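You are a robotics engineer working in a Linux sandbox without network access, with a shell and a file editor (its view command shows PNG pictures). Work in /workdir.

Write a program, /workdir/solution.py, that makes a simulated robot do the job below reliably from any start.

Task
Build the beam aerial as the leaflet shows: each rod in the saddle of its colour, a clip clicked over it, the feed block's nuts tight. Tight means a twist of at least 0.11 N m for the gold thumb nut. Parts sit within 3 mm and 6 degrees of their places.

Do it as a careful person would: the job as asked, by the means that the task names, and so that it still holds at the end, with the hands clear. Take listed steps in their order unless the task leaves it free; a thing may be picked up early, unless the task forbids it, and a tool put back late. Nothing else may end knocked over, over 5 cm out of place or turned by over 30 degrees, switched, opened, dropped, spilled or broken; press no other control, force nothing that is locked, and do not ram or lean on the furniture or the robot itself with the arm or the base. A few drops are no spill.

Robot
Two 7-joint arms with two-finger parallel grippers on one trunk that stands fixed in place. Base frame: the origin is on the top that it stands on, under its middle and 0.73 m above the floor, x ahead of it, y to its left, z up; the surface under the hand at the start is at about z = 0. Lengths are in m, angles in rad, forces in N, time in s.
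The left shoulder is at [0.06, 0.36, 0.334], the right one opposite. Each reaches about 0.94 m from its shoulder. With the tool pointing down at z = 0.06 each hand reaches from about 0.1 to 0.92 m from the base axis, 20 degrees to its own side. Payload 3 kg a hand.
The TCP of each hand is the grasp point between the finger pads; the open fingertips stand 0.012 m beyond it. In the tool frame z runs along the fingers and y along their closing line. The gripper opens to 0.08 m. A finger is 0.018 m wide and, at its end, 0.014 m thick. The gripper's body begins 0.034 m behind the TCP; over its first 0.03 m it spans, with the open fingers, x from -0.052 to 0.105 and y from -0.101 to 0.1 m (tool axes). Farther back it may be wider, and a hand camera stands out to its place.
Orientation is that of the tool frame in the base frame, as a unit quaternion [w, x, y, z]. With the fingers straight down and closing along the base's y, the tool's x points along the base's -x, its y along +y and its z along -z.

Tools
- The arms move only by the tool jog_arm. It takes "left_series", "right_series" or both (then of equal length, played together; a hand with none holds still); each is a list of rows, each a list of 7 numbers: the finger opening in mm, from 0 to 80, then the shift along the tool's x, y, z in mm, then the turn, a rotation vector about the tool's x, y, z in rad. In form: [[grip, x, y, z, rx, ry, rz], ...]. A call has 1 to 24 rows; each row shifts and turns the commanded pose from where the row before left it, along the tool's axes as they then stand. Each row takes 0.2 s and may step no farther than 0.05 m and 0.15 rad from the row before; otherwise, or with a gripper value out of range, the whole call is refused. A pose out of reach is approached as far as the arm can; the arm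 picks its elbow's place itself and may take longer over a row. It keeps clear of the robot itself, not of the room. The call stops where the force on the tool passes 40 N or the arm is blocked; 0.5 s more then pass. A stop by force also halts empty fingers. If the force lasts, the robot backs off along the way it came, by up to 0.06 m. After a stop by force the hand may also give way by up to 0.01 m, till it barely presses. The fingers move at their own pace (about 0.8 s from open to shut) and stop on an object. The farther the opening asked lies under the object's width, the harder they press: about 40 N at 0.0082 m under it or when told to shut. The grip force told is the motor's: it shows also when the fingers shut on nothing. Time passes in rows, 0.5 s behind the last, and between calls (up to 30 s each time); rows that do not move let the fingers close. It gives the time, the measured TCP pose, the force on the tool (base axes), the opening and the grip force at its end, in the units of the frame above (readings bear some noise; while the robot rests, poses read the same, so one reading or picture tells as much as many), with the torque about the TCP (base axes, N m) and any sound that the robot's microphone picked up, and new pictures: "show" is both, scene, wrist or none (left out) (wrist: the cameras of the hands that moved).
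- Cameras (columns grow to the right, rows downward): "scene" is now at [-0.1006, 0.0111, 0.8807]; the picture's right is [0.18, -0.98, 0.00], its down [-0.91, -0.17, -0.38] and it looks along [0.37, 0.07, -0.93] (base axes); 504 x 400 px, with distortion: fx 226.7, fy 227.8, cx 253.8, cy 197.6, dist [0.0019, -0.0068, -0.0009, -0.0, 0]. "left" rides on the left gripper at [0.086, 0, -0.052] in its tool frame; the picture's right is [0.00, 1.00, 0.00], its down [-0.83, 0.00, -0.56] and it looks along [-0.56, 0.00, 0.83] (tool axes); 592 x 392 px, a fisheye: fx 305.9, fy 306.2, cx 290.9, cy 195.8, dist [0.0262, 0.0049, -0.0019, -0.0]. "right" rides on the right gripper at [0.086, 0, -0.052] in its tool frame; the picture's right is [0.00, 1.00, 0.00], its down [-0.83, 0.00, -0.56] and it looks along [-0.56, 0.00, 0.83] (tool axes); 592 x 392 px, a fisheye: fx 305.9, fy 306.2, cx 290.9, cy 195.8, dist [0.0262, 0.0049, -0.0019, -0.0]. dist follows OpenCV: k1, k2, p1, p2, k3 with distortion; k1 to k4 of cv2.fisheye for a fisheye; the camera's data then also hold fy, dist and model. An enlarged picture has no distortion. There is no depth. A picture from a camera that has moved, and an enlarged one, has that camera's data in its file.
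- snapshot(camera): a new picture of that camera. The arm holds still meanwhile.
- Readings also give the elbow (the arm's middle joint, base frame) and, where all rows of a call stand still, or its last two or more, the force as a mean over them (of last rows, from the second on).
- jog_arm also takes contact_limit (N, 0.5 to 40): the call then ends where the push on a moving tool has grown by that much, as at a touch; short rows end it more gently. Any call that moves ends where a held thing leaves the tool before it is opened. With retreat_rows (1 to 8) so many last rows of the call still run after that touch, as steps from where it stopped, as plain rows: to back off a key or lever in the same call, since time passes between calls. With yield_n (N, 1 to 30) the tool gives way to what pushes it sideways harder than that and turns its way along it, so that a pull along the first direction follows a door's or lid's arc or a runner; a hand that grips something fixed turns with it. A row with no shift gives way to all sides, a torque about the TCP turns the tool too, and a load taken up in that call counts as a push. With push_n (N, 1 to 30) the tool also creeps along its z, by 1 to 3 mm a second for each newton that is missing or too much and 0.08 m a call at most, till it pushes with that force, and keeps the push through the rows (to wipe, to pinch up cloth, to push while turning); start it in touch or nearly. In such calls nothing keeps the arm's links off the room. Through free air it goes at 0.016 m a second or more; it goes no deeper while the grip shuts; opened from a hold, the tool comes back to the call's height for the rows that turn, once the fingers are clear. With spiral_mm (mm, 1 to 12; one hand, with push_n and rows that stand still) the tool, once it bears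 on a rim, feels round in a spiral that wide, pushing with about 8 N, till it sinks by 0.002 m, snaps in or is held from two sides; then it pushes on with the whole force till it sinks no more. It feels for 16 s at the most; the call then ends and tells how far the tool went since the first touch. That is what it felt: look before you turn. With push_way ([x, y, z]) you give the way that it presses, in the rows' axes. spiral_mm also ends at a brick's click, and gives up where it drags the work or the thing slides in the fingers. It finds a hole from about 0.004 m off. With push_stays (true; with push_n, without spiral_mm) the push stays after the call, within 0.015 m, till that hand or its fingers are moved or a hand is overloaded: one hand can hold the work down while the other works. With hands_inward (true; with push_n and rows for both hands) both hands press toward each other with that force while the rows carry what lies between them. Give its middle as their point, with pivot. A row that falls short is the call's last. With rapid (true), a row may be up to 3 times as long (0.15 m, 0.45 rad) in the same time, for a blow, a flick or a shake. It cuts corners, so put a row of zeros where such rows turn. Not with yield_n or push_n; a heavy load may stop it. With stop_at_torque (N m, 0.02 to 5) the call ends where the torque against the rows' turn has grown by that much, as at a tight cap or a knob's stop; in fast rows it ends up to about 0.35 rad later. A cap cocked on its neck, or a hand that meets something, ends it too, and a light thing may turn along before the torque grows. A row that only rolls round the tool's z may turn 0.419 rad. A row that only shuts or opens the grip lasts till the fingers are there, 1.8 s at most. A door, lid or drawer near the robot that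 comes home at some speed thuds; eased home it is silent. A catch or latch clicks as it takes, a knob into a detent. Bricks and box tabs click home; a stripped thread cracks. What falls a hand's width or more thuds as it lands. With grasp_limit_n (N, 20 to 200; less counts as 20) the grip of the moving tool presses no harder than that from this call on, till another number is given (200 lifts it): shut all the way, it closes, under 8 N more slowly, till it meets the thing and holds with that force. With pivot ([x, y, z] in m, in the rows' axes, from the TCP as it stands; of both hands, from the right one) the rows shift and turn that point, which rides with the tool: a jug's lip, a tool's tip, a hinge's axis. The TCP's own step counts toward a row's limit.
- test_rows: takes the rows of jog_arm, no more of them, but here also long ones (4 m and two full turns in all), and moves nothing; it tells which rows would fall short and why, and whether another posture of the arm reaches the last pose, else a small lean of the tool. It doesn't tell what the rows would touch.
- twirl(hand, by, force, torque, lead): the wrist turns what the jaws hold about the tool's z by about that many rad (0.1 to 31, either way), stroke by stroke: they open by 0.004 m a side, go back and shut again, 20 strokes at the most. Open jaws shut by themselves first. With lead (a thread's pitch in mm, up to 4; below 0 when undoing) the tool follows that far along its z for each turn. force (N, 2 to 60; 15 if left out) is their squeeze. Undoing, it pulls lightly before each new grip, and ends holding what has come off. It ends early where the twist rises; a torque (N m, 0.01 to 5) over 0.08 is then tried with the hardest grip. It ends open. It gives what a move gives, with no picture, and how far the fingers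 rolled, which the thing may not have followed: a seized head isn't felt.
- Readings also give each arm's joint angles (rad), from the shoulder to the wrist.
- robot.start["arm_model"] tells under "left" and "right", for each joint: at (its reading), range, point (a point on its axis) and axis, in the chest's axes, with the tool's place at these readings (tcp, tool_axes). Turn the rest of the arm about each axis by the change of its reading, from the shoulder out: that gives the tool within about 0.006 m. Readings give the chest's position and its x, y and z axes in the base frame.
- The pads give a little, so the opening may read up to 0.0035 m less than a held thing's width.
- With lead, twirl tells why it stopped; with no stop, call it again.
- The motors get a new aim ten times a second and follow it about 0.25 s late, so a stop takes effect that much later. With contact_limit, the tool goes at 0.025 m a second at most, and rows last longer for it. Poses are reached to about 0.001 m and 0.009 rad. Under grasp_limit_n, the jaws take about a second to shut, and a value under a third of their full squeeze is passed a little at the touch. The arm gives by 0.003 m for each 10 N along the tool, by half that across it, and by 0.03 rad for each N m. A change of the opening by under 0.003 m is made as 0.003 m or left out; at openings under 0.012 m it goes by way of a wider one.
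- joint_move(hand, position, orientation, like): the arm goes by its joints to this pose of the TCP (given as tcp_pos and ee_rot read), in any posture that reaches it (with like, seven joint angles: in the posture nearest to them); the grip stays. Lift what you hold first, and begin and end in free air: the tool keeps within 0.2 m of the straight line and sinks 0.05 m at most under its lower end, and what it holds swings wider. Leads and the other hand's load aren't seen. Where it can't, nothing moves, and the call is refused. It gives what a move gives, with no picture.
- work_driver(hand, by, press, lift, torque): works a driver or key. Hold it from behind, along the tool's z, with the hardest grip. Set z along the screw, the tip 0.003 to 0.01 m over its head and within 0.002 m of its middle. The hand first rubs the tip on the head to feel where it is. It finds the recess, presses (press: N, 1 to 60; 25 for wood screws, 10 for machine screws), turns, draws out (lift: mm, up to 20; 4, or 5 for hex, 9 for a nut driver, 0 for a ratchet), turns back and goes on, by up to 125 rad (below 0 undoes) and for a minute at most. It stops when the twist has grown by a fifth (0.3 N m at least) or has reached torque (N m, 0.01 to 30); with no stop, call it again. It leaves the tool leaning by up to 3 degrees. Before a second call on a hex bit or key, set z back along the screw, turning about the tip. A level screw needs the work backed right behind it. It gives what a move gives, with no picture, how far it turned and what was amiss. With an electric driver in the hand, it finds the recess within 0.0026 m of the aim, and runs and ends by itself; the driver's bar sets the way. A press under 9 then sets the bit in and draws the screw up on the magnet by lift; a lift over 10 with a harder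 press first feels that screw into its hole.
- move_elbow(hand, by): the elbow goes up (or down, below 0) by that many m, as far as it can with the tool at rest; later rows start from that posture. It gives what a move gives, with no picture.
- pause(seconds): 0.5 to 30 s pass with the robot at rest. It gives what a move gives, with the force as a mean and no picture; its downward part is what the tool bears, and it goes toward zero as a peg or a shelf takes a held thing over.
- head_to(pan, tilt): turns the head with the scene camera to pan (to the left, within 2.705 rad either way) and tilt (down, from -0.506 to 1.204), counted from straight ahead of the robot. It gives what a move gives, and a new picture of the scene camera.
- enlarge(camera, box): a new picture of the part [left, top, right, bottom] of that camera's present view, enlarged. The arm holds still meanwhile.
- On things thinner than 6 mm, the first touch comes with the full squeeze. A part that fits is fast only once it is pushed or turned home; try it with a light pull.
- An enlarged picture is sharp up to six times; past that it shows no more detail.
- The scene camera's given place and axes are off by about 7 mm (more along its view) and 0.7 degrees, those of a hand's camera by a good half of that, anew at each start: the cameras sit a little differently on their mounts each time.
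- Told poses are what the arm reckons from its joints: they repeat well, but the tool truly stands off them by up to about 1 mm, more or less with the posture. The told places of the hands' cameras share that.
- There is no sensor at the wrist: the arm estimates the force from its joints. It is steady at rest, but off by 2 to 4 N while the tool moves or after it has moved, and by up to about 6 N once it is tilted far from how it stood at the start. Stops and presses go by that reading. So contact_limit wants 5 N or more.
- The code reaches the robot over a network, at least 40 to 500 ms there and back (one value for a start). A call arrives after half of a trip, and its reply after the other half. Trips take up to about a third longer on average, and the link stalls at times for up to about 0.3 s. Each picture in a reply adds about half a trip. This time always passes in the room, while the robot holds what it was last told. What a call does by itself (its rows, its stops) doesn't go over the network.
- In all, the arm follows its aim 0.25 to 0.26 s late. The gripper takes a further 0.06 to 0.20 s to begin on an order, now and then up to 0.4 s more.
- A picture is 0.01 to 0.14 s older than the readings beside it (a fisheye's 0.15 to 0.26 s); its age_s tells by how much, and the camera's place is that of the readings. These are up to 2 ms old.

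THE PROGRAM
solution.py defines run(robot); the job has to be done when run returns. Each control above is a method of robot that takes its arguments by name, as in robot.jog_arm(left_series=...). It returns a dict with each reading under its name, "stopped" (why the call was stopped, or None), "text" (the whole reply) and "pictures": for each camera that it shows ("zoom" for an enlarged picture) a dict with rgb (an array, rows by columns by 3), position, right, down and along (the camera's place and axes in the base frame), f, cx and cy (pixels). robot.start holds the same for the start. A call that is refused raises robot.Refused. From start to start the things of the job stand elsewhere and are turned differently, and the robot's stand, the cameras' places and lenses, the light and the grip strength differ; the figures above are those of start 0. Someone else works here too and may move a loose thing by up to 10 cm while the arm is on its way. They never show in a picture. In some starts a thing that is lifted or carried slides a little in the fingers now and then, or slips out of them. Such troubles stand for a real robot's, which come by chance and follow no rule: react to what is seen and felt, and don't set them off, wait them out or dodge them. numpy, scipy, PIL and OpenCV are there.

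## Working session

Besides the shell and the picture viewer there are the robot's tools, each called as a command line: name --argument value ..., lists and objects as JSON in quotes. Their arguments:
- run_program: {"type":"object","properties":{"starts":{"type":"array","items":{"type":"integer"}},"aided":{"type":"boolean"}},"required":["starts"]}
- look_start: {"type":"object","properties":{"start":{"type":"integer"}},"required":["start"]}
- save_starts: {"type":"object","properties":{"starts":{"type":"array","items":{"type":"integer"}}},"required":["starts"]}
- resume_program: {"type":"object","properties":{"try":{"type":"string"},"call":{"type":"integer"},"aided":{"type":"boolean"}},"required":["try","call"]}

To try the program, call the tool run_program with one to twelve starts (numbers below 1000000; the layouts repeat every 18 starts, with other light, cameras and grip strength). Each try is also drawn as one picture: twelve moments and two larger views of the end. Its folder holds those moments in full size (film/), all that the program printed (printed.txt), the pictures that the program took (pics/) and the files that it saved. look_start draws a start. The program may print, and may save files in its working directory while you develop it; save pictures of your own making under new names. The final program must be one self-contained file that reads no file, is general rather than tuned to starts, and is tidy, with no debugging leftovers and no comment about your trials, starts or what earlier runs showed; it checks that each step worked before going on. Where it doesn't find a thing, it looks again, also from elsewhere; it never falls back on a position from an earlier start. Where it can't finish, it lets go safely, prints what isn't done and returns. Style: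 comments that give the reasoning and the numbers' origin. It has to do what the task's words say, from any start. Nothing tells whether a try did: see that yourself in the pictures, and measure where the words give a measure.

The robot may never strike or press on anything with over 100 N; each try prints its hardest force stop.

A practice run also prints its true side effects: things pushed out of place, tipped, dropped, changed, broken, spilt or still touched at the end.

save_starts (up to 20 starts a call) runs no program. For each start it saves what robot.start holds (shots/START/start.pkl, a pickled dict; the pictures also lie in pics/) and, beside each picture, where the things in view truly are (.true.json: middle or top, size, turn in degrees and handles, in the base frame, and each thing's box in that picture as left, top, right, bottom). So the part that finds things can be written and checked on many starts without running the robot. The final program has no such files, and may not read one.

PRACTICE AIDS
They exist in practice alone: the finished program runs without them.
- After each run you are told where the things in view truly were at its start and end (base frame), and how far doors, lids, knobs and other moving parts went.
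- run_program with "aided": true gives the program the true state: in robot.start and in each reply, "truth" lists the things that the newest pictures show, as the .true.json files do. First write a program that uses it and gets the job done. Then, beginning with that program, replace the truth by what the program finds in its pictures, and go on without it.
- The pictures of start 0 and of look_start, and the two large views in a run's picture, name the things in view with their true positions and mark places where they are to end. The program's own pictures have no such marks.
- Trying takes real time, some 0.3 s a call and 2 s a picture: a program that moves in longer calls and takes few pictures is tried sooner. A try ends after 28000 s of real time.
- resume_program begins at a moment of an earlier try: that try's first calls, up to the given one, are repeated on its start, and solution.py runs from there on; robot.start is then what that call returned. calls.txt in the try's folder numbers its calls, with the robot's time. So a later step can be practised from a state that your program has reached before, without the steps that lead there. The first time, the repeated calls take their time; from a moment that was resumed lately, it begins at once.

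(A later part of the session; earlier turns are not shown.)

```bash
cd /workdir; cat src/a_head.py src/b_shapes.py src/c_view.py
```

```text
import collections
import heapq
import itertools

import cv2
import numpy as np
from scipy import ndimage
from scipy.optimize import least_squares
from scipy.spatial import ConvexHull, cKDTree
from scipy.spatial.transform import Rotation

MM = 1e-3
DEG = np.pi / 180
HANDS = ("left", "right")
UP = np.array([0.0, 0.0, 1.0])


# ----------------------------------------------------------------------------------------
# Poses are 4 x 4 matrices in the base frame.
# ----------------------------------------------------------------------------------------

def pose(at=(0, 0, 0), turn=(0, 0, 0)):
    """A pose from a place and a rotation vector or matrix."""
    T = np.eye(4)
    T[:3, :3] = turn if np.shape(turn) == (3, 3) else cv2.Rodrigues(np.array(turn, float))[0]
    T[:3, 3] = at
    return T


def shift(x=0.0, y=0.0, z=0.0):
    return pose((x, y, z))


def turn(x=0.0, y=0.0, z=0.0):
    return pose(turn=(x, y, z))


def downward(at, yaw):
    """The tool pointing down with its fingers closing along that bearing."""
    return pose(at, (0, 0, yaw - np.pi / 2)) @ turn(y=np.pi)


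def about(point, spin):
    """The turn by a rotation vector about a point."""
    return pose(point, spin) @ pose(-point)


def bearing(v):
    return np.arctan2(v[1], v[0])


def inverse(T):
    return pose(-T[:3, :3].T @ T[:3, 3], T[:3, :3].T)


def carry(T, points):
    return np.asarray(points) @ T[:3, :3].T + T[:3, 3]


def rotvec(T):
    return Rotation.from_matrix(T[..., :3, :3]).as_rotvec()


def norm(v):
    return np.linalg.norm(v, axis=-1)


def unit(v):
    return v / np.maximum(norm(v), 1e-12)[..., None]


def apart(A, B):
    """The distance and the angle between two poses."""
    return norm(A[:3, 3] - B[:3, 3]), norm(rotvec(inverse(A) @ B))


def ramp(x, zero, one):
    return np.clip((x - zero) / (one - zero), 0, 1)


# ----------------------------------------------------------------------------------------
# Shapes: unions of convex solids. Sizes are in mm, measured in enlarged pictures.
# ----------------------------------------------------------------------------------------

class Solid:
    """The convex hull of some corners (mm), grown by the radius of its rounded edges."""

    def __init__(self, corners, stuff, radius=0.0):
        self.corners = np.array(corners, float) * MM
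        self.stuff, self.radius = stuff, radius * MM
        hull = ConvexHull(self.corners)
        self.planes = np.unique(hull.equations.round(7), axis=0)
        self.planes[:, 3] -= self.radius
        edges = []
        for face, neighbours in enumerate(hull.neighbors):
            for corner, other in enumerate(neighbours):
                n1, n2 = hull.equations[face, :3], hull.equations[other, :3]
                if other > face and n1 @ n2 < 0.9999:
                    a, b = self.corners[np.delete(hull.simplices[face], corner)]
                    count = max(1, round(norm(b - a) / (1.5 * MM)))
                    for t in (np.arange(count) + 0.5) / count:
                        edges.append([a + t * (b - a), unit(b - a), n1, n2])
        # Points along the edges, each with the edge's direction and its two faces' normals.
        self.points, self.along, self.n1, self.n2 = np.array(edges).transpose(1, 0, 2)
        self.middle = self.corners.mean(0)
        self.reach = norm(self.corners - self.middle).max() + self.radius
        self.hull = self.corners + 0.9 * self.radius * np.sign(self.corners - self.middle)

    def hides(self, eye, points):
        """Which points this solid hides from the eye. Its skin, where its own edges lie,
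        doesn't count."""
        offsets = self.planes[:, 3] + 0.1 * MM + 0.45 * self.radius
        at_eye, at_point = self.planes[:, :3] @ eye + offsets, points @ self.planes[:, :3].T + offsets
        with np.errstate(divide="ignore", invalid="ignore"):
            t = at_eye / (at_eye - at_point)
        enter = np.where((at_eye > 0) & (at_point <= 0), t, 0).max(1)
        leave = np.where((at_eye <= 0) & (at_point > 0), t, 1).min(1)
        return (enter < leave) & ~((at_eye > 0) & (at_point > 0)).any(1)

    def gap(self, points):
        """The points' distance from the solid: exact beside a face, a little less at a corner."""
        return (points @ self.planes[:, :3].T + self.planes[:, 3]).max(-1)


def box(x, y, z, stuff, radius=0.0):
    """Each span is (from, to), or a width about zero."""
    spans = [sorted(s) if np.ndim(s) else (-s / 2, s / 2) for s in (x, y, z)]
    return Solid(list(itertools.product(*[(a + radius, b - radius) for a, b in spans])),
                 stuff, radius)


def lathe(rings, stuff, axis=2, at=(0, 0, 0), sides=20):
    """A round solid through rings of (place along the axis, diameter)."""
    angles = np.arange(sides) * 2 * np.pi / sides
    corners = [np.roll([d / 2 * np.cos(a), d / 2 * np.sin(a), h], axis - 2) + at
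               for h, d in rings for a in angles]
    return Solid(corners, stuff)


def cylinder(span, diameter, stuff, **more):
    return lathe([(span[0], diameter), (span[1], diameter)], stuff, **more)


COLOURS = ("red", "orange", "yellow", "green", "blue", "purple")
ROD_LENGTH = dict(zip(COLOURS, (174, 153, 150, 147, 144, 140)))

# Each part has its origin in its middle and, once it is built in, x along the boom and z up.


def rod_shape(colour):
    end = ROD_LENGTH[colour] / 2
    solids = [box(14, 22, 14, colour, 1.0)]
    for s in (-1, 1):
        solids += [cylinder((s * 11, s * (end - 14)), 6, "pale", axis=1, sides=12),
                   cylinder((s * (end - 14), s * end), 7, colour, axis=1, sides=12)]
    return solids


def block_shape():
    outline = [(sx * (29 + 4 * np.cos(a)), sy * (9 + 4 * np.sin(a)), z) for sx in (-1, 1)
               for sy in (-1, 1) for a in np.linspace(0, np.pi / 2, 5) for z in (-6, 6)]
    return [Solid(outline, "black", 1.0)] + [
        solid for s in (-1, 1) for solid in (
            cylinder((s * 14, s * 82), 6, "orange", axis=1, sides=12),
            cylinder((-7.05, 7.05), 5.6, "hole", at=(s * 22, 0, 0), sides=12))]


def nut_shape():
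    return [cylinder((-3.5, 6.5), 17.5, "gold"), cylinder((-6.5, -3.5), 11, "gold"),
            cylinder((-6.55, 6.55), 5.4, "hole", sides=12)]


def clip_shape():
    leg = [(10.45, 6.1), (13.6, 6.1), (13.6, -10.3), (11.5, -10.3), (10.45, -9.3)]
    return [box(27.1, 15.9, (6.1, 10.35), "steel", 0.9)] + [
        Solid([(s * x, y, z) for x, z in leg for y in (-7.95, 7.95)], "steel") for s in (-1, 1)]


SHAPES = {colour: rod_shape(colour) for colour in COLOURS}
SHAPES.update(block=block_shape(), nut=nut_shape(), clip=clip_shape())

# The boom's origin is on the table under the yellow saddle; x runs towards purple.
SADDLE_X = dict(zip(COLOURS, (-227, -67, 0, 67, 134, 201)))
SEAT_X = -147
STUD_X = (SEAT_X - 22, SEAT_X + 22)
STAND_X = (-195.3, 167.6)
DECK = 52  # height of the saddles' floors and of the feed block's seat
WALL = 58  # height of the saddles' walls and guide posts
STUD_TOP = 77.5


def saddle_shape(colour):
    x = SADDLE_X[colour]
    solids = [box((x - 16, x + 16), 29, (38, DECK), colour, 1.5)]
    for s in (-1, 1):
        solids += [box((x + s * 8.7, x + s * 10), 28.2, (DECK, WALL), colour),
                   box((x - 7.4, x + 7.4), (s * 12.7, s * 14.1), (DECK, WALL), colour)]
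        solids += [box((x + s * 10, x + s * 15), (t * 10, t * 13.1), (DECK, WALL), colour)
                   for t in (-1, 1)]
    return solids


def boom_shape():
    solids = [box((-253, 228), 20.3, (30.2, 49.9), "pale", 0.8),
              box((-256.5, -253), 21.6, (29.2, 50.8), "black", 0.8),
              box((228, 231.7), 21.6, (29.2, 50.8), "black", 0.8),
              box((SEAT_X - 35, SEAT_X + 35), 30, (38, DECK), "black", 1.5),
              cylinder((15, 24), 6, "gold", axis=1, at=(SEAT_X, 0, 45), sides=12)]
    solids += [lathe([(DECK, 4.8), (STUD_TOP - 3, 4.8), (STUD_TOP, 1.4)], "gold", at=(x, 0, 0),
                     sides=12) for x in STUD_X]
    for x, s in itertools.product(STAND_X, (-1, 1)):
        solids += [box((x - 10, x + 10), (s * 10, s * 16), (0, 47), "black", 1.0),
                   box((x - 7.5, x + 7.5), (s * 16, s * 32), (0, 4), "black", 1.0)]
    return solids + [solid for colour in COLOURS for solid in saddle_shape(colour)]


SHAPES["boom"] = boom_shape()

# The leaflet's origin is the middle of its foot, with y towards the wall. The sheet leans back
# by 30 degrees on a prop that ends 193 mm behind.
SHAPES["leaflet"] = [Solid([(x, y + t, z) for x in (-210, 210) for y, z in ((0, 2), (150, 263))
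                            for t in (0, 1.5)], "paper")]
LEAFLET_ROOM = Solid([(x, y, z) for x in (-210, 210)
                      for y, z in ((-2, 0), (150, 265), (193, 265), (193, 0))], "pale")


def skin(solids):
    """Points on a shape's surface, about 4 mm apart, its corners among them."""
    solids = [solid for solid in solids if solid.stuff != "hole"]
    points = [solid.hull for solid in solids]
    for solid in solids:
        for a, b, c in solid.hull[ConvexHull(solid.hull).simplices]:
            count = int(max(norm(b - a), norm(c - a)) / (2 * MM)) + 2
            s, t = np.array(np.nonzero(np.tri(count)[::-1]))[..., None] / (count - 1)
            points.append(a + s * (b - a) + t * (c - a))
    points = np.vstack(points)
    return points[np.unique(np.floor(points / (4 * MM)), axis=0, return_index=True)[1]]


SKINS = {kind: skin(solids) for kind, solids in SHAPES.items()}
CORNERS = {kind: np.vstack([solid.hull for solid in solids]) for kind, solids in SHAPES.items()}


def resting(kind, T):
    """T, raised or lowered till the part touches the bench."""
    return shift(z=-carry(T, CORNERS[kind])[:, 2].min()) @ T


def aloft(T):
    """Whether a part lies on the aerial. On the bench, none has its middle over 14 mm up."""
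    return T[2, 3] > 0.016


def lengthwise(middle, axis):
    """The pose of a rod or the block that lies along the axis and isn't rolled about it."""
    y = unit(axis)
    x = unit(np.cross(y, UP))
    return pose(middle, np.column_stack([x, y, np.cross(x, y)]))


class Seat:
    """The place of one part in the aerial: its middle at x and z (mm) on the boom."""

    def __init__(self, name, kind, x, z, needs=None):
        self.name, self.kind, self.needs = name, kind, needs
        self.pose = shift(x * MM, 0, z * MM)


def leaflet_steps():
    """The seats in the leaflet's order: feed block, nuts, rods, clips."""
    block = Seat("feed block", "block", SEAT_X, 59)
    nuts = [Seat(f"thumb nut {k + 1}", "nut", x, 72.5, block) for k, x in enumerate(STUD_X)]
    rods = [Seat(f"{colour} rod", colour, SADDLE_X[colour], 61) for colour in COLOURS]
    clips = [Seat(f"clip on the {rod.name}", "clip", SADDLE_X[rod.kind], 62.3, rod) for rod in rods]
    return [block, *nuts, *rods, *clips]


SEATS = leaflet_steps()


# ----------------------------------------------------------------------------------------
# Pictures, and fitting a shape's edges to them.
# ----------------------------------------------------------------------------------------

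class View:
    """A picture with its camera; fix is the pose of the true camera in the told one."""

    def __init__(self, picture, fix=None):
        self.picture = picture
        axes = np.column_stack([picture[k] for k in ("right", "down", "along")])
        self.told = pose(picture["position"], Rotation.from_matrix(axes).as_matrix())
        self.camera = self.told if fix is None else self.told @ fix
        self.f = np.array([picture["f"], picture.get("fy", picture["f"])])
        self.centre = np.array([picture["cx"], picture["cy"]])
        self.rgb = np.asarray(picture["rgb"])
        self.size = np.array(self.rgb.shape[1::-1])
        self.smooth = None

    @property
    def eye(self):
        return self.camera[:3, 3]

    def project(self, points):
        local = (points - self.eye) @ self.camera[:3, :3]
        model, k = self.picture.get("model"), self.picture.get("dist")
        if model == "fisheye":
            r = np.maximum(norm(local[..., :2]), 1e-9)
            a = np.minimum(np.arctan2(r, local[..., 2]), 1.5)
            flat = local[..., :2] * (a * np.polyval([*k[::-1], 1], a * a) / r)[..., None]
        else:
            flat = local[..., :2] / np.maximum(local[..., 2:], 1e-4)
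            if model:  # The tangential terms move a point by under a pixel and are left out.
                r2 = np.minimum((flat ** 2).sum(-1, keepdims=True), 3)
                flat = flat * np.polyval([k[4], k[1], k[0], 1], r2)
        return flat * self.f + self.centre

    def shows(self, pixels, margin=2):
        return ((pixels >= margin) & (pixels <= self.size - 1 - margin)).all(-1)

    def scale(self, point):
        """Pixels to the metre at that point."""
        across = unit(np.cross(point - self.eye, self.camera[:3, 1]))
        return norm(self.project(point + MM * across) - self.project(point)) / MM

    def profile(self, pixels):
        """Colours at the pixels, as lightness and two colour differences of like weight."""
        if self.smooth is None:
            mix = np.array([[0.3, 0.5, 0.2], [1.0, -1.0, 0.0], [-0.4, -0.4, 0.8]], np.float32)
            self.smooth = cv2.GaussianBlur(np.log(self.rgb.astype(np.float32) + 25) @ mix.T,
                                           (0, 0), 0.8)
        return cv2.remap(self.smooth, pixels.astype(np.float32), None, cv2.INTER_LINEAR,
                         borderMode=cv2.BORDER_REPLICATE)


def hidden(eye, points, things):
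    """Which points the things, pairs of (solids, pose), hide from the eye."""
    out = np.zeros(len(points), bool)
    rays = unit(points - eye)
    for solids, T in things:
        middles = carry(T, [solid.middle for solid in solids]) - eye
        off_ray = (middles ** 2).sum(1)[:, None] - (middles @ rays.T) ** 2
        near = off_ray < np.array([solid.reach for solid in solids])[:, None] ** 2
        for k in np.nonzero(near.any(1))[0]:
            own = (np.vstack([eye, points[near[k]]]) - T[:3, 3]) @ T[:3, :3]
            out[near[k]] |= solids[k].hides(own[0], own[1:])
    return out


def edges_from(eye, solids, T, blockers=()):
    """Points on the shape's edges that are in sight from the eye, the edges' directions, the way
    out across them (all in the shape's frame), and which are on an outline, not a crease."""
    own_eye, found = carry(inverse(T), eye), []
    for solid in solids:
        sight = unit(own_eye - solid.points)
        front1, front2 = (sight * solid.n1).sum(1) > 0, (sight * solid.n2).sum(1) > 0
        outline = front1 != front2
        keep = outline | (front1 & front2 & ((solid.n1 * solid.n2).sum(1) < 0.8))
        keep &= np.abs((solid.along * sight).sum(1)) < 0.95
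        found.append(np.column_stack([solid.points, solid.along, sight, solid.n1 + solid.n2, outline,
                                      np.full(len(keep), solid.radius)])[keep])
    points, along, sight, out, outline, radius = np.hsplit(np.vstack(found), [3, 6, 9, 12, 13])
    side = unit(np.cross(along, sight))
    side *= np.sign((side * out).sum(1, keepdims=True))
    points = points + radius * np.where(outline, side, unit(out))
    keep = ~hidden(eye, carry(T, points), [(solids, T), *blockers])
    return points[keep], along[keep], side[keep], outline[keep, 0] > 0


def edges_seen(view, solids, T, blockers=()):
    """The points on edges that the view shows, the edges' normals in the picture, and which are
    on an outline."""
    found = edges_from(view.eye, solids, T, blockers)
    shown = view.shows(view.project(carry(T, found[0])), 4)
    points, along, side, outline = (column[shown] for column in found)
    pixels = view.project(carry(T, points))
    tangent = unit(view.project(carry(T, points + 0.2 * MM * along)) - pixels)
    normals = tangent[:, ::-1] * [1, -1]
    outward = view.project(carry(T, points + 0.2 * MM * side)) - pixels
    normals *= np.where((normals * outward).sum(1) < 0, -1, 1)[:, None]
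    return points, normals, outline
```

```bash
cd /workdir; cat src/d_fit.py src/e_match.py
```

```text
EDGE = 0.07  # Grain changes the log colour by about 0.02, a true edge by 0.1 or more.


def nudged(T, axes, step):
    """T after a shift and a turn about its own origin, both along the given axes."""
    return pose(T[:3, 3] + axes @ step[:3], turn(*(axes @ step[3:]))[:3, :3] @ T[:3, :3])


class Edges:
    """Where a picture has edges near those of a shape. Offsets are in pixels along the normals."""

    def __init__(self, view, solids, T, axes, spread, blockers, most=600):
        self.view = view
        found = edges_seen(view, solids, T, blockers)
        chosen = np.random.default_rng(0).permutation(len(found[0]))[:most]
        self.points, self.normals, self.outline = (a[chosen] for a in found)
        self.weights = np.where(self.outline, 1.0, 0.6)
        if len(self.points) < 12:
            return
        self.pixels = view.project(carry(T, self.points))
        self.slopes = np.column_stack([self.offsets(nudged(T, axes, 1e-3 * step)) * 1e3
                                       for step in np.diag(spread)])
        self.fine = max(0.9, 0.15 * MM * view.scale(carry(T, self.points.mean(0))))
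        self.reach = int(min(110, np.abs(self.slopes).sum(1).max() + 4 * self.fine))
        steps = np.arange(-self.reach - 2, self.reach + 3)
        line = self.pixels[:, None] + steps[:, None] * self.normals[:, None]
        aside = 1.3 * self.normals[:, None, ::-1] * [1, -1]
        left, middle, right = (view.profile(line + k * aside) for k in (-1, 0, 1))
        colours = (left + middle + right) / 3
        # An edge that crosses the line at a slant changes the colour sideways too: take that off.
        change = norm(colours[:, 2:] - colours[:, :-2]) - 0.6 * norm(right - left)[:, 1:-1]
        before, here, after = change[:, :-2], change[:, 1:-1], change[:, 2:]
        peak = (here >= before) & (here > after) & (here > 0)
        self.strength = np.where(peak, here ** 2 / (here ** 2 + EDGE ** 2), 0).astype(np.float32)
        self.sharp = np.where(peak, here, 0)
        self.places = steps[2:-2] + np.where(
            peak, 0.5 * (after - before) / np.maximum(2 * here - before - after, 1e-6), 0)

    def offsets(self, T):
        return ((self.view.project(carry(T, self.points)) - self.pixels) * self.normals).sum(1)

    def search(self):
        """The step, in units of the spread, that puts most edges on edges: a cloud of guesses
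        is narrowed round the best, while the edges are blurred less and less."""
        rng = np.random.default_rng(0)
        free = norm(self.slopes.T) > 0
        typical = np.sqrt((self.slopes ** 2).sum(1).mean())
        guesses = rng.uniform(-1, 1, (4000, 6)) * free
        rows = np.arange(len(self.points))
        for size in (0.1, 0.06, 0.035, 0.02, 0.01):
            width = max(self.fine, size * typical)
            spill = np.exp(-0.5 * (np.arange(-int(3 * width), int(3 * width) + 1) / width) ** 2)
            table = np.minimum(cv2.filter2D(self.strength, -1, spill[None],
                                            borderType=cv2.BORDER_CONSTANT), 1)
            columns = np.clip(np.rint(guesses @ self.slopes.T) + self.reach, 0, 2 * self.reach)
            scores = table[rows, columns.astype(int)] @ self.weights / self.weights.sum()
            best = guesses[np.argsort(0.01 * (guesses ** 2).sum(1) - scores)[:60]]
            guesses = np.vstack([best, np.repeat(best, 25, 0)
                                 + rng.normal(0, 1.5 * size, (1500, 6)) * free]).clip(-1.1, 1.1)
        return best[0]

    def match(self, offsets, width):
        """For each point the picture's edge that is strongest and nearest, and its worth."""
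        near = np.exp(-0.5 * ((self.places - offsets[:, None]) / width) ** 2)
        rows, columns = np.arange(len(near)), (np.sqrt(self.sharp) * near).argmax(1)
        return self.places[rows, columns], self.strength[rows, columns] * near[rows, columns]


def fit(view, solids, T, spread, axes=np.eye(3), blockers=()):
    """Moves a shape from T onto its edges in the picture, by up to spread (three shifts and
    three turns along the axes). Gives the pose and the share of its outline that was found."""
    spread = np.array(spread, float)
    edges = Edges(view, solids, T, axes, spread, blockers)
    if len(edges.points) < 12:
        return T, 0.0
    start, step = T, edges.search()
    # The search was linear in the step, so take the edges anew where it ended.
    edges = Edges(view, solids, nudged(start, axes, step * spread), axes, spread, blockers)
    if len(edges.points) < 12:
        return T, 0.0
    for width in edges.fine * np.array([3, 2.5, 2, 2, 1.5, 1.5, 1.5]):
        offsets = edges.offsets(nudged(start, axes, step * spread))
        places, worth = edges.match(offsets, width)
        # Points on one edge err together, so all of them count as about 20 measurements.
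        weighted = edges.slopes.T * worth * edges.weights * 20 / len(worth) / edges.fine ** 2
        step = step + np.linalg.solve(weighted @ edges.slopes + 4 * np.eye(6),
                                      weighted @ (places - offsets) - 4 * step)
    T = nudged(start, axes, step * spread)
    worth = edges.match(edges.offsets(T), 2 * edges.fine)[1]
    return T, float(worth[edges.outline].mean()) if edges.outline.any() else 0.0


def refit(view, kind, T, blockers):
    """Fits a part that should be at T, but may be off by 7 mm and 14 degrees every way. So wide a
    search gains up to 0.1 by chance, so it has to beat a narrow one clearly."""
    spread = np.array([MM, MM, MM, 2 * DEG, 2 * DEG, 2 * DEG * (kind != "nut")])
    narrow, wide = (fit(view, SHAPES[kind], T, size * spread, blockers=blockers) for size in (1.5, 7))
    return wide if wide[1] > narrow[1] + 0.15 else narrow


def calibrate(views, poses, blockers, boom=None):
    """The true camera's pose in the told one, and the boom's pose if that isn't given, from one
    camera's views of the boom and the boom's pose as fitted in each of them alone."""
    tiny = np.full(6, 1e-4)
    seen = [Edges(v, SHAPES["boom"], T, np.eye(3), tiny, b)
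            for v, T, b in zip(views, poses, blockers)]
    matches = [e.match(np.zeros(len(e.points)), 2 * e.fine) for e in seen]
    # How far off things may be: the camera on its mount (a hand's camera about half as much as
    # the head's), the boom (it stands level on the bench), and the arm in each view.
    if boom is None:
        sigma = [[4 * MM] * 3, [0.35 * DEG] * 3, [10 * MM, 10 * MM, 0.4 * MM], [0.02 * DEG] * 2, [3 * DEG]]
        boom = pose(poses[0][:3, 3] * [1, 1, 0], (0, 0, bearing(poses[0][:3, 0])))
    else:
        sigma = [[5 * MM, 5 * MM, 9 * MM], [0.5 * DEG] * 3, [0.2 * MM] * 3, [0.02 * DEG] * 3]
    sigma = np.concatenate(sigma + [[0.25 * MM] * 3, [0.03 * DEG] * 3] * len(views))

    def unpack(x):
        x = (x * sigma).reshape(-1, 6)
        return pose(x[0, :3], x[0, 3:]), nudged(boom, np.eye(3), x[1]), x[2:]

    def misfit(x):
        fix, placed, slack = unpack(x)
        out = [x]
        for e, (places, worth), off in zip(seen, matches, slack):
            T = e.view.camera @ inverse(e.view.told @ fix @ pose(off[:3], off[3:])) @ placed
            out.append((e.offsets(T) - places) / e.fine * np.sqrt(worth * 60 / len(worth)))
        return np.concatenate(out)

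    return unpack(least_squares(misfit, np.zeros(len(sigma))).x)[:2]

# ----------------------------------------------------------------------------------------
# Finding shapes by their colours.
# ----------------------------------------------------------------------------------------

TABLE_RGB = np.array([140.0, 105.0, 75.0])  # the bench top in plain light


def table_colour(rgb):
    """The bench's colour in this picture: the densest cluster of colours near its brown."""
    logs = np.log(rgb[::6, ::6].reshape(-1, 3) + 5.0)
    mix = np.array([[1, -1, 0], [0, -1, 1], [0.05, 0.1, 0.05]])  # lightness counts little
    middle = np.log(TABLE_RGB + 5)
    for width in (0.12, 0.09, 0.06, 0.05, 0.04):
        weights = np.exp(-0.5 * (norm((logs - middle) @ mix.T) / width) ** 2) + 1e-12
        middle = weights @ logs / weights.sum()
    return np.exp(middle) - 5


def stuffs(view, table):
    """For each stuff a map, 0 to 1, of where the picture shows it. Scaling the bench to its
    plain colour takes out the camera's cast and exposure; the bench then has a hue of 28
    degrees and a saturation of 0.46, or down to 0.25 in the sun."""
    scaled = cv2.GaussianBlur(view.rgb.astype(np.float32), (0, 0), 0.6) * (TABLE_RGB / table)
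    hue, saturation, value = cv2.split(cv2.cvtColor(scaled.astype(np.float32), cv2.COLOR_RGB2HSV))
    value /= TABLE_RGB[0]
    # Where the camera is dazzled in all three colours, the scaling has only added a false tint.
    saturation *= ramp(view.rgb.min(2).astype(np.float32), 248, 230)

    def tint(middle, width, least):
        off = np.abs((hue - middle + 180) % 360 - 180)
        return (ramp(off, width + 4, width - 4) * ramp(saturation, least - 0.07, least + 0.07)
                * ramp(value, 0.12, 0.25))

    maps = {"red": tint(356, 16, 0.45), "orange": tint(27, 13, 0.66), "yellow": tint(52, 12, 0.45),
            "green": tint(115, 40, 0.3), "blue": tint(213, 20, 0.4), "purple": tint(282, 28, 0.33),
            "pale": ramp(saturation, 0.29, 0.17) * ramp(value, 0.45, 0.7),
            "black": ramp(saturation, 0.38, 0.26) * ramp(value, 0.85, 0.6),
            # The leaflet is 1.7 to 2.2 times as light as the bench, and up to 0.25 saturated.
            "paper": ramp(saturation, 0.38, 0.3) * ramp(value, 1.1, 1.4)}
    # Steel takes on the light's colour, but keeps under half the saturation of the 0.1 m round it.
    zoom = 150 * view.eye[2] / view.f[0]
    coarse = cv2.resize((255 * saturation).astype(np.uint8), None, fx=zoom, fy=zoom, interpolation=cv2.INTER_AREA)
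    around = cv2.resize(cv2.medianBlur(coarse, 15), view.size).clip(72, 120) / 255
    maps["steel"] = ramp(saturation / around, 0.75, 0.5) * ramp(value, 0.4, 0.65)
    maps["gold"] = np.maximum(maps["yellow"], tint(33, 12, 0.68))
    maps["table"] = tint(28, 14, 0.2) * ramp(saturation, 0.68, 0.58)
    return maps


def covered(view, things, grown, capsules=((), (), ())):
    """A map of the pixels that the things and capsules cover, each grown by that many metres."""
    pieces = []
    for solids, T in things:
        for solid in solids:
            # Small solids by their corners; long ones are bent by the lens, so piece by piece.
            points = carry(T, solid.corners if solid.reach < 0.04 else solid.points[::5])
            along = points @ np.linalg.svd(points - points.mean(0), full_matrices=False)[2][0]
            pieces += [(points[(along >= start) & (along < start + 0.08)], grown + solid.radius)
                       for start in np.arange(along.min(), along.max(), 0.07)]
    ball = unit(np.array([p for p in itertools.product((-1, -0.4, 0.4, 1), repeat=3)]))
    for first, second, radius in zip(*capsules):
        centres = np.linspace(first, second, int(norm(second - first) / 0.06) + 2)
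        pieces += [(np.vstack([a + radius * ball, b + radius * ball]), grown)
                   for a, b in zip(centres, centres[1:])]
    mask = np.zeros(view.rgb.shape[:2], np.uint8)
    for points, rim in pieces:
        points = points[unit(points - view.eye) @ view.camera[:3, 2] > 0.2]
        if len(points) > 2:
            hull = cv2.convexHull(view.project(points).clip(-4000, 5000).astype(np.int32))
            width = 2 * rim * view.f[0] / norm(points - view.eye).mean()
            cv2.fillConvexPoly(mask, hull, 1)
            cv2.polylines(mask, [hull], True, 1, 1 + min(100, int(width)))
    return mask


def level_grid(centre, half, cell):
    steps = np.arange(-half, half + 1) * cell
    return np.stack(np.meshgrid(centre[0] + steps, centre[1] + steps, centre[2:]), -1)[:, :, 0]


def peaks(grid, share, least):
    """The places of a map's peaks, the highest first. Broad flat tops are left out: they are
    bigger things, such as the robot, the leaflet or the floor."""
    found = (share > least) & (share >= cv2.dilate(share, np.ones((11, 11), np.uint8)))
    found &= cv2.blur(share, (33, 33)) < 0.6 * share
    return grid[found][np.argsort(-share[found])]


def tops(hulls):
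    """The corners of the level top faces of some solids."""
    return [corners[corners[:, 2] > corners[:, 2].max() - 1.1 * MM] for corners in hulls]


class Patch:
    """A level square through a shape, on which it is tried in several poses and shifts."""

    def __init__(self, solids, poses, centre, slack, cell):
        self.poses, self.cell = [pose(centre) @ T for T in poses], cell
        self.centre = np.mean([T[:3, 3] for T in self.poses], 0)
        self.level = self.centre[2]
        # Seen at a slant, the shape covers up to half as much again.
        self.half = int(1.5 * max(norm(solid.middle) + solid.reach for solid in solids) / cell) + 6
        self.spare = int(slack / cell)
        self.grid = level_grid(self.centre, self.half + self.spare, cell)
        steps = range(-self.spare, self.spare + 1, 1 + self.spare // 9)
        self.moves = np.array(list(itertools.product(steps, repeat=2)))

    def index(self, points):
        return ((points - self.centre)[:, :2] / self.cell + self.half).clip(0, 2 * self.half)

    @staticmethod
    def stride(points):
        return 1 + len(points) // 160

    def cells(self, indices):
        """For each shift, where some of these cells (column, row) lie in the flattened grid."""
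        rows = np.array([1, len(self.grid)])
        return (indices[::self.stride(indices)] @ rows)[None] + ((self.moves + self.spare) @ rows)[:, None]

    def best(self, scores):
        table = np.array([scores(T) for T in self.poses])
        k, move = np.unravel_index(table.argmax(), table.shape)
        return float(table.max()), shift(*self.moves[move] * self.cell) @ self.poses[k]


class Survey:
    """A view's colour maps, less what known things hide, seen from above on level planes."""

    def __init__(self, view, table):
        self.view, self.table, self.blockers = view, table, []
        self.maps = {name: share.astype(np.float32) for name, share in stuffs(view, table).items()}
        self.maps["seen"] = np.ones(view.rgb.shape[:2], np.float32)

    def hide(self, things, grown, *capsules):
        self.blockers += things
        mask = covered(self.view, things, grown, *capsules) > 0
        for share in self.maps.values():
            share[mask] = 0

    def at(self, name, points):
        pixels = self.view.project(points).astype(np.float32)
        return cv2.remap(self.maps[name], pixels, None, cv2.INTER_LINEAR)

    def slants(self, grid):
        """For a grid on a level plane, the picture's edges as complex numbers: up to 1 in size,
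        at twice the angle of the edge's normal, so that dark to light counts as light to dark."""
        colours = self.view.profile(self.view.project(grid))
        down, right = np.gradient(colours, axis=(0, 1))
        change = 2 * (right + 1j * down)
        seen = cv2.erode(self.at("seen", grid), np.ones((3, 3), np.uint8))
        return seen * (change ** 2).sum(2) / ((np.abs(change) ** 2).sum(2) + EDGE ** 2)

    def plane(self, height, cell):
        eye = self.view.eye
        return level_grid([*eye[:2], height], int(min(0.9, 1.6 * (eye[2] - height)) / cell), cell)

    def blobs(self, name, height, size):
        """Places on the plane at that height round which a fair share of a patch of that size
        shows the stuff."""
        grid = self.plane(height, size / 8)
        return peaks(grid, cv2.GaussianBlur(self.at(name, grid), (0, 0), 3), 0.15)

    def knots(self, height):
        """Places where edges of many directions meet, as at a part but not at a shadow's rim."""
        grid = self.plane(height, 1.5 * MM)
        slants = self.slants(grid)
        total, real, imaginary = (cv2.GaussianBlur(part.astype(np.float32), (0, 0), 5)
                                  for part in (np.abs(slants), slants.real, slants.imag))
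        return peaks(grid, total - np.hypot(real, imaginary), 0.12)

    def onto(self, level, points):
        """Where the eye sees the points on the plane at that height."""
        rays = points - self.view.eye
        return self.view.eye + rays * ((level - self.view.eye[2]) / rays[:, 2:])

    def match(self, solids, poses, centre, slack, cell=MM):
        """Tries each pose, given about the centre, shifted level by up to slack. Gives the best
        with its score: 1 where each stuff fills its outline and ends there."""
        patch, rim = Patch(solids, poses, centre, slack, cell), np.ones((9, 9), np.uint8)
        names = sorted({solid.stuff for solid in solids} & set(self.maps))
        maps = {name: self.at(name, patch.grid).ravel() for name in [*names, "seen"]}

        def share(name, mask):
            cells = patch.cells(np.argwhere(mask)[:, ::-1])
            seen = maps["seen"][cells].sum(1)
            return maps[name][cells].sum(1) / (seen + 1), seen / max(1, cells.shape[1])

        def filled(hulls):
            mask = np.zeros((2 * patch.half + 1,) * 2, np.uint8)
            for corners in hulls:
                outline = (8 * patch.index(self.onto(patch.level, corners))).astype(np.int32)
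                cv2.fillConvexPoly(mask, cv2.convexHull(outline), 1, shift=3)
            return mask

        def scores(T):
            score = 0
            for name in names:
                hulls = [carry(T, solid.hull) for solid in solids if solid.stuff == name]
                whole = filled(hulls)
                # Steel mirrors the bench in its sides, so only its top faces are sure to be pale.
                mask = filled(tops(hulls)) if name == "steel" else whole
                (inside, seen), (outside, _) = share(name, mask), share(name, cv2.dilate(whole, rim) - whole)
                # What is mostly hidden can't vouch for much.
                score += (inside - outside) * ramp(seen, 0.1, 0.6) / len(names)
            return score

        return patch.best(scores)

    def trace(self, solids, poses, centre, slack):
        """As match, but scored by the edges alone. These last where the sun bleaches a colour
        or a face lies in deep shade."""
        patch = Patch(solids, poses, centre, slack, MM)
        slants, shown = self.slants(patch.grid).ravel(), self.at("seen", patch.grid).ravel()

        def scores(T):
            points, along = edges_from(self.view.eye, solids, T)[:2]
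            here, ahead = (self.onto(patch.level, carry(T, points + k * MM * along)) for k in (0, 1))
            normals = np.exp(-2j * bearing((ahead - here).T))[::patch.stride(points)]
            cells = patch.cells(np.rint(patch.index(here)).astype(int))
            seen = shown[cells].mean(1)
            return -(slants[cells] * normals).real.mean(1) / (seen + 0.01) * ramp(seen, 0.1, 0.6)

        return patch.best(scores)

    def shares(self, solids, T, names):
        """For each of the stuffs, the share of the solids' picture that shows it."""
        inside = covered(self.view, [(solids, T)], 0) > 0
        return [self.maps[name][inside].sum() / (self.maps["seen"][inside].sum() + 1) for name in names]

    def on_bench(self, solids, T):
        """Whether it is mostly the bench that shows from 3 to 12 mm round the solids."""
        inner, outer = (covered(self.view, [(solids, T)], width * MM) for width in (3, 12))
        return self.maps["table"][outer > inner].sum() > 0.5 * self.maps["seen"][outer > inner].sum()


def coloured_spots(glimpses, colour, things, grid):
    """The middles of the lumps in a spatial grid that show a colour from two or more sides, other
    than on the known things. Where a view shows the bench, there is nothing in the air."""
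    alike = [([solid for solid in solids if solid.stuff == colour], T) for solids, T in things]
    points = grid.reshape(-1, grid.shape[2], 3)
    votes, sights, empty = 0, 0, False
    for view, table in glimpses:
        survey = Survey(view, table)
        blur = 2 * MM * view.f[0] / view.eye[2]  # The cameras agree to about 2 mm.
        strange = survey.maps[colour] * (1 - covered(view, alike, 2 * MM))
        survey.maps[colour] = cv2.GaussianBlur(strange, (0, 0), blur)
        own = survey.at(colour, points)
        votes += own > 0.2
        sights += (own > 0.2)[..., None] * unit(points - view.eye)
        empty |= (own < 0.05) & (survey.at("table", points) > 0.5)
    # Lines of sight that are 14 degrees apart fix a place well enough.
    filled = (norm(sights) < np.cos(7 * DEG) * votes) & ~empty
    labels, count = ndimage.label(filled.reshape(grid.shape[:3]), np.ones((3, 3, 3)))
    weights = 3.0 ** votes.reshape(labels.shape)
    return [np.average(grid[labels == k], 0, weights[labels == k]) for k in range(1, min(count, 40) + 1)]


def find_boom(survey):
    """The boom's pose and a score, from the row of its six coloured saddles."""
    spots = np.array([[x * MM, 0, 0.05] for x in SADDLE_X.values()])
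    best = 0.0, None
    for colour in ("green", "blue", "purple", "red"):
        for blob in survey.blobs(colour, 0.05, 0.03)[:6]:
            poses = np.array([pose(blob * [1, 1, 0], (0, 0, yaw)) @ shift(-SADDLE_X[colour] * MM)
                              for yaw in np.arange(0, 360, 1.5) * DEG])
            patch = np.array(list(itertools.product((-8, 0, 8), (-8, 0, 8), (0,)))) * MM
            score = np.mean([survey.at(name, np.einsum("nij,pj->npi", poses[:, :3, :3], spot + patch)
                                       + poses[:, None, :3, 3]).mean(1)
                             for name, spot in zip(COLOURS, spots)], 0)
            if score.max() > best[0]:
                best = score.max(), poses[score.argmax()]
    return best
```

```bash
cd /workdir; cat src/g_chain.py src/h_room.py
```

```text
# ----------------------------------------------------------------------------------------
# The arm's joints, to choose postures and to foresee where the links go.
# ----------------------------------------------------------------------------------------

def between(A, B, step, turn_step):
    """Evenly spaced poses on the straight way from A (left out) to B."""
    distance, angle = apart(A, B)
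    count = max(1, int(np.ceil(max(distance / step, angle / turn_step) - 1e-6)))
    spin = rotvec(inverse(A) @ B)
    return [pose(A[:3, 3] + t * (B - A)[:3, 3], (A @ turn(*(t * spin)))[:3, :3])
            for t in np.arange(1, count + 1) / count]


def crossing(axis):
    """The matrix that takes the cross product with the axis."""
    return np.array([[0, -axis[2], axis[1]], [axis[2], 0, -axis[0]], [-axis[1], axis[0], 0]])


def spun(axis, angles):
    K, angles = crossing(axis), np.asarray(angles)[..., None, None]
    return np.eye(3) + np.sin(angles) * K + (1 - np.cos(angles)) * (K @ K)


def applied(R, v):
    return (R @ v[..., None])[..., 0]


def angle_about(axis, u, v):
    """The turn about the axis that takes u nearest to v."""
    return np.arctan2((u @ crossing(axis).T * v).sum(-1), (u * v).sum(-1) - (u @ axis) * (v @ axis))


def two_turns(a, b, u, v, branch):
    """The turns about a and b, the one about b made first, that take u to v; NaN for none."""
    c = a @ b
    s, t = (v @ a - c * (u @ b)) / (1 - c * c), (u @ b - c * (v @ a)) / (1 - c * c)
    rest = ((u * u).sum(-1) - s * s - t * t - 2 * s * t * c) / (1 - c * c)
    out = branch * np.sqrt(np.where(rest >= 0, rest, np.nan))
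    halfway = s[..., None] * a + t[..., None] * b + out[..., None] * (crossing(a) @ b)
    return angle_about(a, halfway, v), angle_about(b, u, halfway)


class Chain:
    """Three axes meet in the shoulder and two in the wrist, so for each angle of the last
    joint the others follow in closed form."""

    def __init__(self, model, chest):
        self.at = np.array(model["at"])
        self.low, self.high = np.array(model["range"]).T
        self.high[3] -= 0.03  # joint_move doesn't fold the elbow quite to its stop.
        self.points = carry(chest, model["point"])
        self.axes = unit(np.array(model["axis"])) @ chest[:3, :3].T
        axes = Rotation.from_matrix(np.array(model["tool_axes"]).T).as_matrix()
        self.tool = chest @ pose(model["tcp"], axes)
        self.shoulder = self.points[0]

    def forward(self, joints):
        """The tool's pose, and a point on each joint's axis with the axis; also for stacks."""
        R, p, points, axes = np.eye(3), np.zeros(joints.shape[:-1] + (3,)), [], []
        for k in range(7):
            points.append(R @ self.points[k] + p)
            R = R @ spun(self.axes[k], joints[..., k] - self.at[k])
            axes.append(R @ self.axes[k])
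            p = points[k] - R @ self.points[k]
        tool = np.zeros(joints.shape[:-1] + (4, 4))
        tool[..., :3, :3], tool[..., :3, 3], tool[..., 3, 3] = R, p, 1
        return tool @ self.tool, np.stack(points, -2), np.stack(axes, -2)

    def postures(self, T, lasts):
        """All postures that reach T with one of these angles of the last joint."""
        a, (shoulder, elbow, wrist, flange) = self.axes, self.points[[0, 3, 5, 6]]
        last, branch = np.tile(lasts - self.at[6], 2), np.repeat((-1, 1), len(lasts))
        whole = T @ inverse(self.tool)
        R = whole[:3, :3] @ spun(a[6], -last)
        arm = carry(whole, flange) + R @ (wrist - flange) - shoulder
        # The elbow sets the length from shoulder to wrist, the wrist turns the hand against that
        # line, and the shoulder turns it all into place.
        u, v = wrist - elbow, shoulder - elbow
        along = (u @ a[3]) * (v @ a[3])
        cos = ((u @ u + v @ v - (arm * arm).sum(1)) / 2 - along) / (
            norm(crossing(a[3]) @ u) * norm(crossing(a[3]) @ v))
        bend = angle_about(a[3], u, v) - np.arccos(np.where(np.abs(cos) <= 1, cos, np.nan))
        fifth, sixth = two_turns(a[4], a[5], applied(R.transpose(0, 2, 1), -arm),
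                                 spun(a[3], -bend) @ v - u, branch)
        R = R @ spun(a[5], -sixth) @ spun(a[4], -fifth) @ spun(a[3], -bend)
        found = []
        for branch in (-1, 1):
            first, second = two_turns(a[0], a[1], a[2], R @ a[2], branch)
            third = angle_about(a[2], a[3], spun(a[1], -second) @ spun(a[0], -first) @ R @ a[3])
            found.append(np.column_stack([first, second, third, bend, fifth, sixth, last]))
        found = (np.vstack(found) + self.at - self.low) % (2 * np.pi) + self.low
        return found[self.spare(found) > 0]

    def follow(self, joints, T):
        """The joints that reach T with the least motion, as rows of jog_arm do, or None."""
        for _ in range(8):
            tool, points, axes = self.forward(joints)
            error = np.r_[(T - tool)[:3, 3], cv2.Rodrigues(T[:3, :3] @ tool[:3, :3].T)[0][:, 0]]
            if norm(error) < 2e-3:
                return joints
            J = np.vstack([np.cross(axes, tool[:3, 3] - points).T, axes.T])
            step = J.T @ np.linalg.solve(J @ J.T + 1e-5 * np.eye(6), error)
            joints = joints + step * min(1, 0.5 / np.abs(step).max())
        return None

    def links(self, joints):
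        """The links as capsules (one end, the other, radius): upper arm, shoulder, elbow,
        forearm, wrist, last link, hand. Sizes are read off pictures of the arm."""
        tool, points, axes = self.forward(joints)
        p, a = np.moveaxis(points, -2, 0), np.moveaxis(axes, -2, 0)
        forearm = a[4] * ((p[3] - p[5]) * a[4]).sum(-1, keepdims=True)
        tcp, back = tool[..., :3, 3], -tool[..., :3, 2]
        ends = [(p[0], p[2]), (p[0] - 0.065 * a[1], p[0] + 0.065 * a[1]),
                (p[3] - 0.06 * a[3], p[3] + 0.06 * a[3]), (p[5] + 0.85 * forearm, p[5]),
                (p[5] - 0.065 * a[5], p[5] + 0.065 * a[5]), (tcp + 0.15 * back, tcp + 0.22 * back),
                (tcp + 0.07 * back, tcp + 0.1 * back)]
        first, second = (np.stack(end, -2) for end in zip(*ends))
        return first, second, np.array([0.065, 0.065, 0.065, 0.065, 0.055, 0.05, 0.11])

    def strain(self, joints):
        """How awkward postures are: the elbow swung out from above the line from shoulder to
        wrist, the upper arm and the forearm twisted, a joint near its stop, little agility."""
        points = self.forward(joints)[1]
        line = unit(points[..., 5, :] - self.shoulder)
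        elbow, up = (unit(np.cross(line, v)) for v in (points[..., 3, :] - self.shoulder, UP))
        swing = np.arccos(np.clip((elbow * up).sum(-1), -1, 1))
        flipped = ramp(np.abs(joints[..., 2]), 1.5, 1.9)  # the arm reaches back over its shoulder
        return (1.2 * swing ** 2 + 0.04 * joints[..., 2] ** 2 + 0.2 * joints[..., 4] ** 2
                + ramp(self.spare(joints), 0.3, 0) ** 2 + ramp(self.agility(joints), 0.2, 0.08) ** 2
                + 5 * flipped)

    def agility(self, joints):
        """The tool's least motion for a unit of the joints', with 0.3 m counted as a rad. Under
        0.1 the arm follows its rows poorly and misreads the force."""
        tool, points, axes = self.forward(joints)
        moves = np.concatenate([np.cross(axes, tool[..., None, :3, 3] - points) / 0.3, axes], -1)
        return np.linalg.svd(moves, compute_uv=False)[..., -1]

    def spare(self, joints):
        """The angle left to the nearest stop."""
        return np.minimum(joints - self.low, self.high - joints).min(-1)


# ----------------------------------------------------------------------------------------
# What the hands and arms have to keep clear of.
# ----------------------------------------------------------------------------------------

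# One half of the hand as boxes in the tool frame: spans in x, |y| and z, in mm, measured with
# the other hand's camera. The first three are a finger, and move out by half the opening.
HAND_BOXES = np.array([
    [(-9.5, 9.5), (0, 14), (-5, 12)], [(-10, 10), (2, 20), (-14, -5)],
    [(-11, 11), (6, 26), (-34, -14)],
    [(-20, 20), (0, 103), (-80, -34)], [(-30, 30), (0, 105), (-125, -80)],  # body, with its cable
    [(-52, -20), (0, 15), (-78, -44)],  # the box on its back
    [(75, 109), (0, 13), (-80, -48)], [(20, 80), (0, 8), (-98, -67)],  # camera and bracket
    [(-45, 45), (0, 90), (-150, -108)]]) * MM  # last link
FINGER_TRAVEL = np.array([[[0], [0.5 * (k < 3)], [0]] for k in range(len(HAND_BOXES))])
HALF_HAND = [box(*spans, "black") for spans in HAND_BOXES[:4] / MM]  # what its own camera sees
TRAVEL_HEIGHT = 0.115  # the aerial is 79 mm tall, the tape measure 67 mm


def hand_outline():
    """Points on the boxes' edges, at most 18 mm apart, and the way each moves with the jaws."""
    points = []
    for (spans, travel), side in itertools.product(zip(HAND_BOXES, FINGER_TRAVEL), (-1, 1)):
        for axis in range(3):
            ticks = list(spans)
            ticks[axis] = np.linspace(*spans[axis], int(np.ptp(spans[axis]) / (18 * MM)) + 2)
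            points += [(x, side * y, z, 0, side * travel[1, 0], 0)
                       for x, y, z in itertools.product(*ticks)]
    return np.hsplit(np.unique(points, axis=0), 2)


HAND_POINTS, HAND_TRAVEL = hand_outline()


def hand_points(opening):
    return HAND_POINTS + opening * HAND_TRAVEL


def wary(points):
    """The robot keeps what stands out from the hand, the camera and the box on its back, 6 mm
    farther off its own body than the rest."""
    return points + np.sign(points) * (np.abs(points) > 0.05) * [6 * MM, 0, 0]


def hand_gap(T, opening, points):
    """How far the nearest of the points is from the hand at T."""
    if not len(points):
        return 1.0
    local = (points - T[:3, 3]) @ T[:3, :3]
    local[:, 1] = np.abs(local[:, 1])
    boxes = HAND_BOXES + opening * FINGER_TRAVEL
    out = np.maximum(np.abs(local[:, None] - boxes.mean(2)) - np.ptp(boxes, axis=2) / 2, 0)
    return np.sqrt(np.einsum("pbi,pbi->pb", out, out).min())


def raised(T, points):
    """T, lifted till these points of the tool frame are all at travel height."""
    return shift(z=max(0.0, TRAVEL_HEIGHT - carry(T, points)[:, 2].min())) @ T


def capsule_gap(points, first, second, radius):
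    along = second - first
    offsets = points[..., None, :] - first
    share = np.clip(np.einsum("...ci,ci->...c", offsets, along) / (along ** 2).sum(1), 0, 1)
    offsets = offsets - share[..., None] * along
    return (np.sqrt(np.einsum("...i,...i->...", offsets, offsets)) - radius).min(-1)


def trunk(chains):
    """The robot's fixed parts as capsules: the head's post with its foot, plate and mast, and
    under each shoulder the column with its base."""
    capsules = [((0, 0, 0), (0, 0, 0.03), 0.055), ((-0.08, 0, 0.07), (0.04, 0, 0.07), 0.028),
                ((0, 0, 0.08), (-0.16, 0, 0.85), 0.022)]
    for chain in chains:
        foot = chain.shoulder * [1, 1, 0]
        capsules += [(foot, chain.shoulder, 0.075),
                     (foot + [-0.06, 0, 0], foot + [-0.08, 0, 0.02], 0.1)]
    return [np.array(column, float) for column in zip(*capsules)]


class Part:
    def __init__(self, kind, T):
        self.kind, self.pose = kind, T
        self.seat = None
        self.held = False
        self.tries = 0  # at getting it out of the growing aerial's way


class Room:
    def __init__(self, chains):
        self.chains = chains
        self.trunk = trunk(chains.values())
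        self.boom = self.leaflet = None
        self.parts = []
        self.clutter = np.zeros((0, 3))  # points on things that don't belong to the job

    def loose(self, kind=None):
        return [part for part in self.parts
                if not (part.seat or part.held) and kind in (None, part.kind)]

    def built(self, seat):
        return next((part for part in self.parts if part.seat is seat), None)

    def things(self, *without):
        """Shapes and poses of all that is known to stand on the bench."""
        known = [(part.kind, part.pose) for part in self.parts
                 if part not in without and not part.held]
        return known + [("boom", self.boom), ("leaflet", self.leaflet)]

    def solids(self, without=None):
        return [(SHAPES[kind], T) for kind, T in self.things(without)]

    def cloud(self, *without, seats=()):
        """Their surfaces as points, with these seats filled."""
        things = self.things(*without)
        things += [(seat.kind, self.boom @ seat.pose) for seat in seats if not self.built(seat)]
        return cKDTree(np.vstack([self.clutter] + [carry(T, SKINS[kind]) for kind, T in things]))

    def leeway(self, point):
        """How far a point on the bench is from the boom's axis, the robot's body and the wall."""
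        x, y, _ = carry(inverse(self.boom), point)
        return min(np.hypot(x - np.clip(x, -0.256, 0.232), y), capsule_gap(point, *self.trunk),
                   self.wall_gap(point))

    def wall_gap(self, points):
        """The wall runs along the boom, right behind the leaflet's prop."""
        behind = self.boom[:3, 1] @ (self.leaflet - self.boom)[:3, 3] + 0.193
        return behind - (points - self.boom[:3, 3]) @ self.boom[:3, 1]

    def gap(self, points, *arms):
        """The room that points have before they come too near something big. The robot itself
        stops about 25 mm short of its own body; 8 mm cover the error of the leaflet's pose. At its
        foot the fingertips may come nearer, since they feel their way down there."""
        capsules = [np.concatenate(column) for column in zip(self.trunk, *arms)]
        gap = np.minimum(capsule_gap(points, *capsules) - 0.025, self.wall_gap(points) - 0.02)
        leaflet = LEAFLET_ROOM.gap(carry(inverse(self.leaflet), points))
        return np.minimum(gap, leaflet - 0.008 * (points[..., 2] > 0.025))
```

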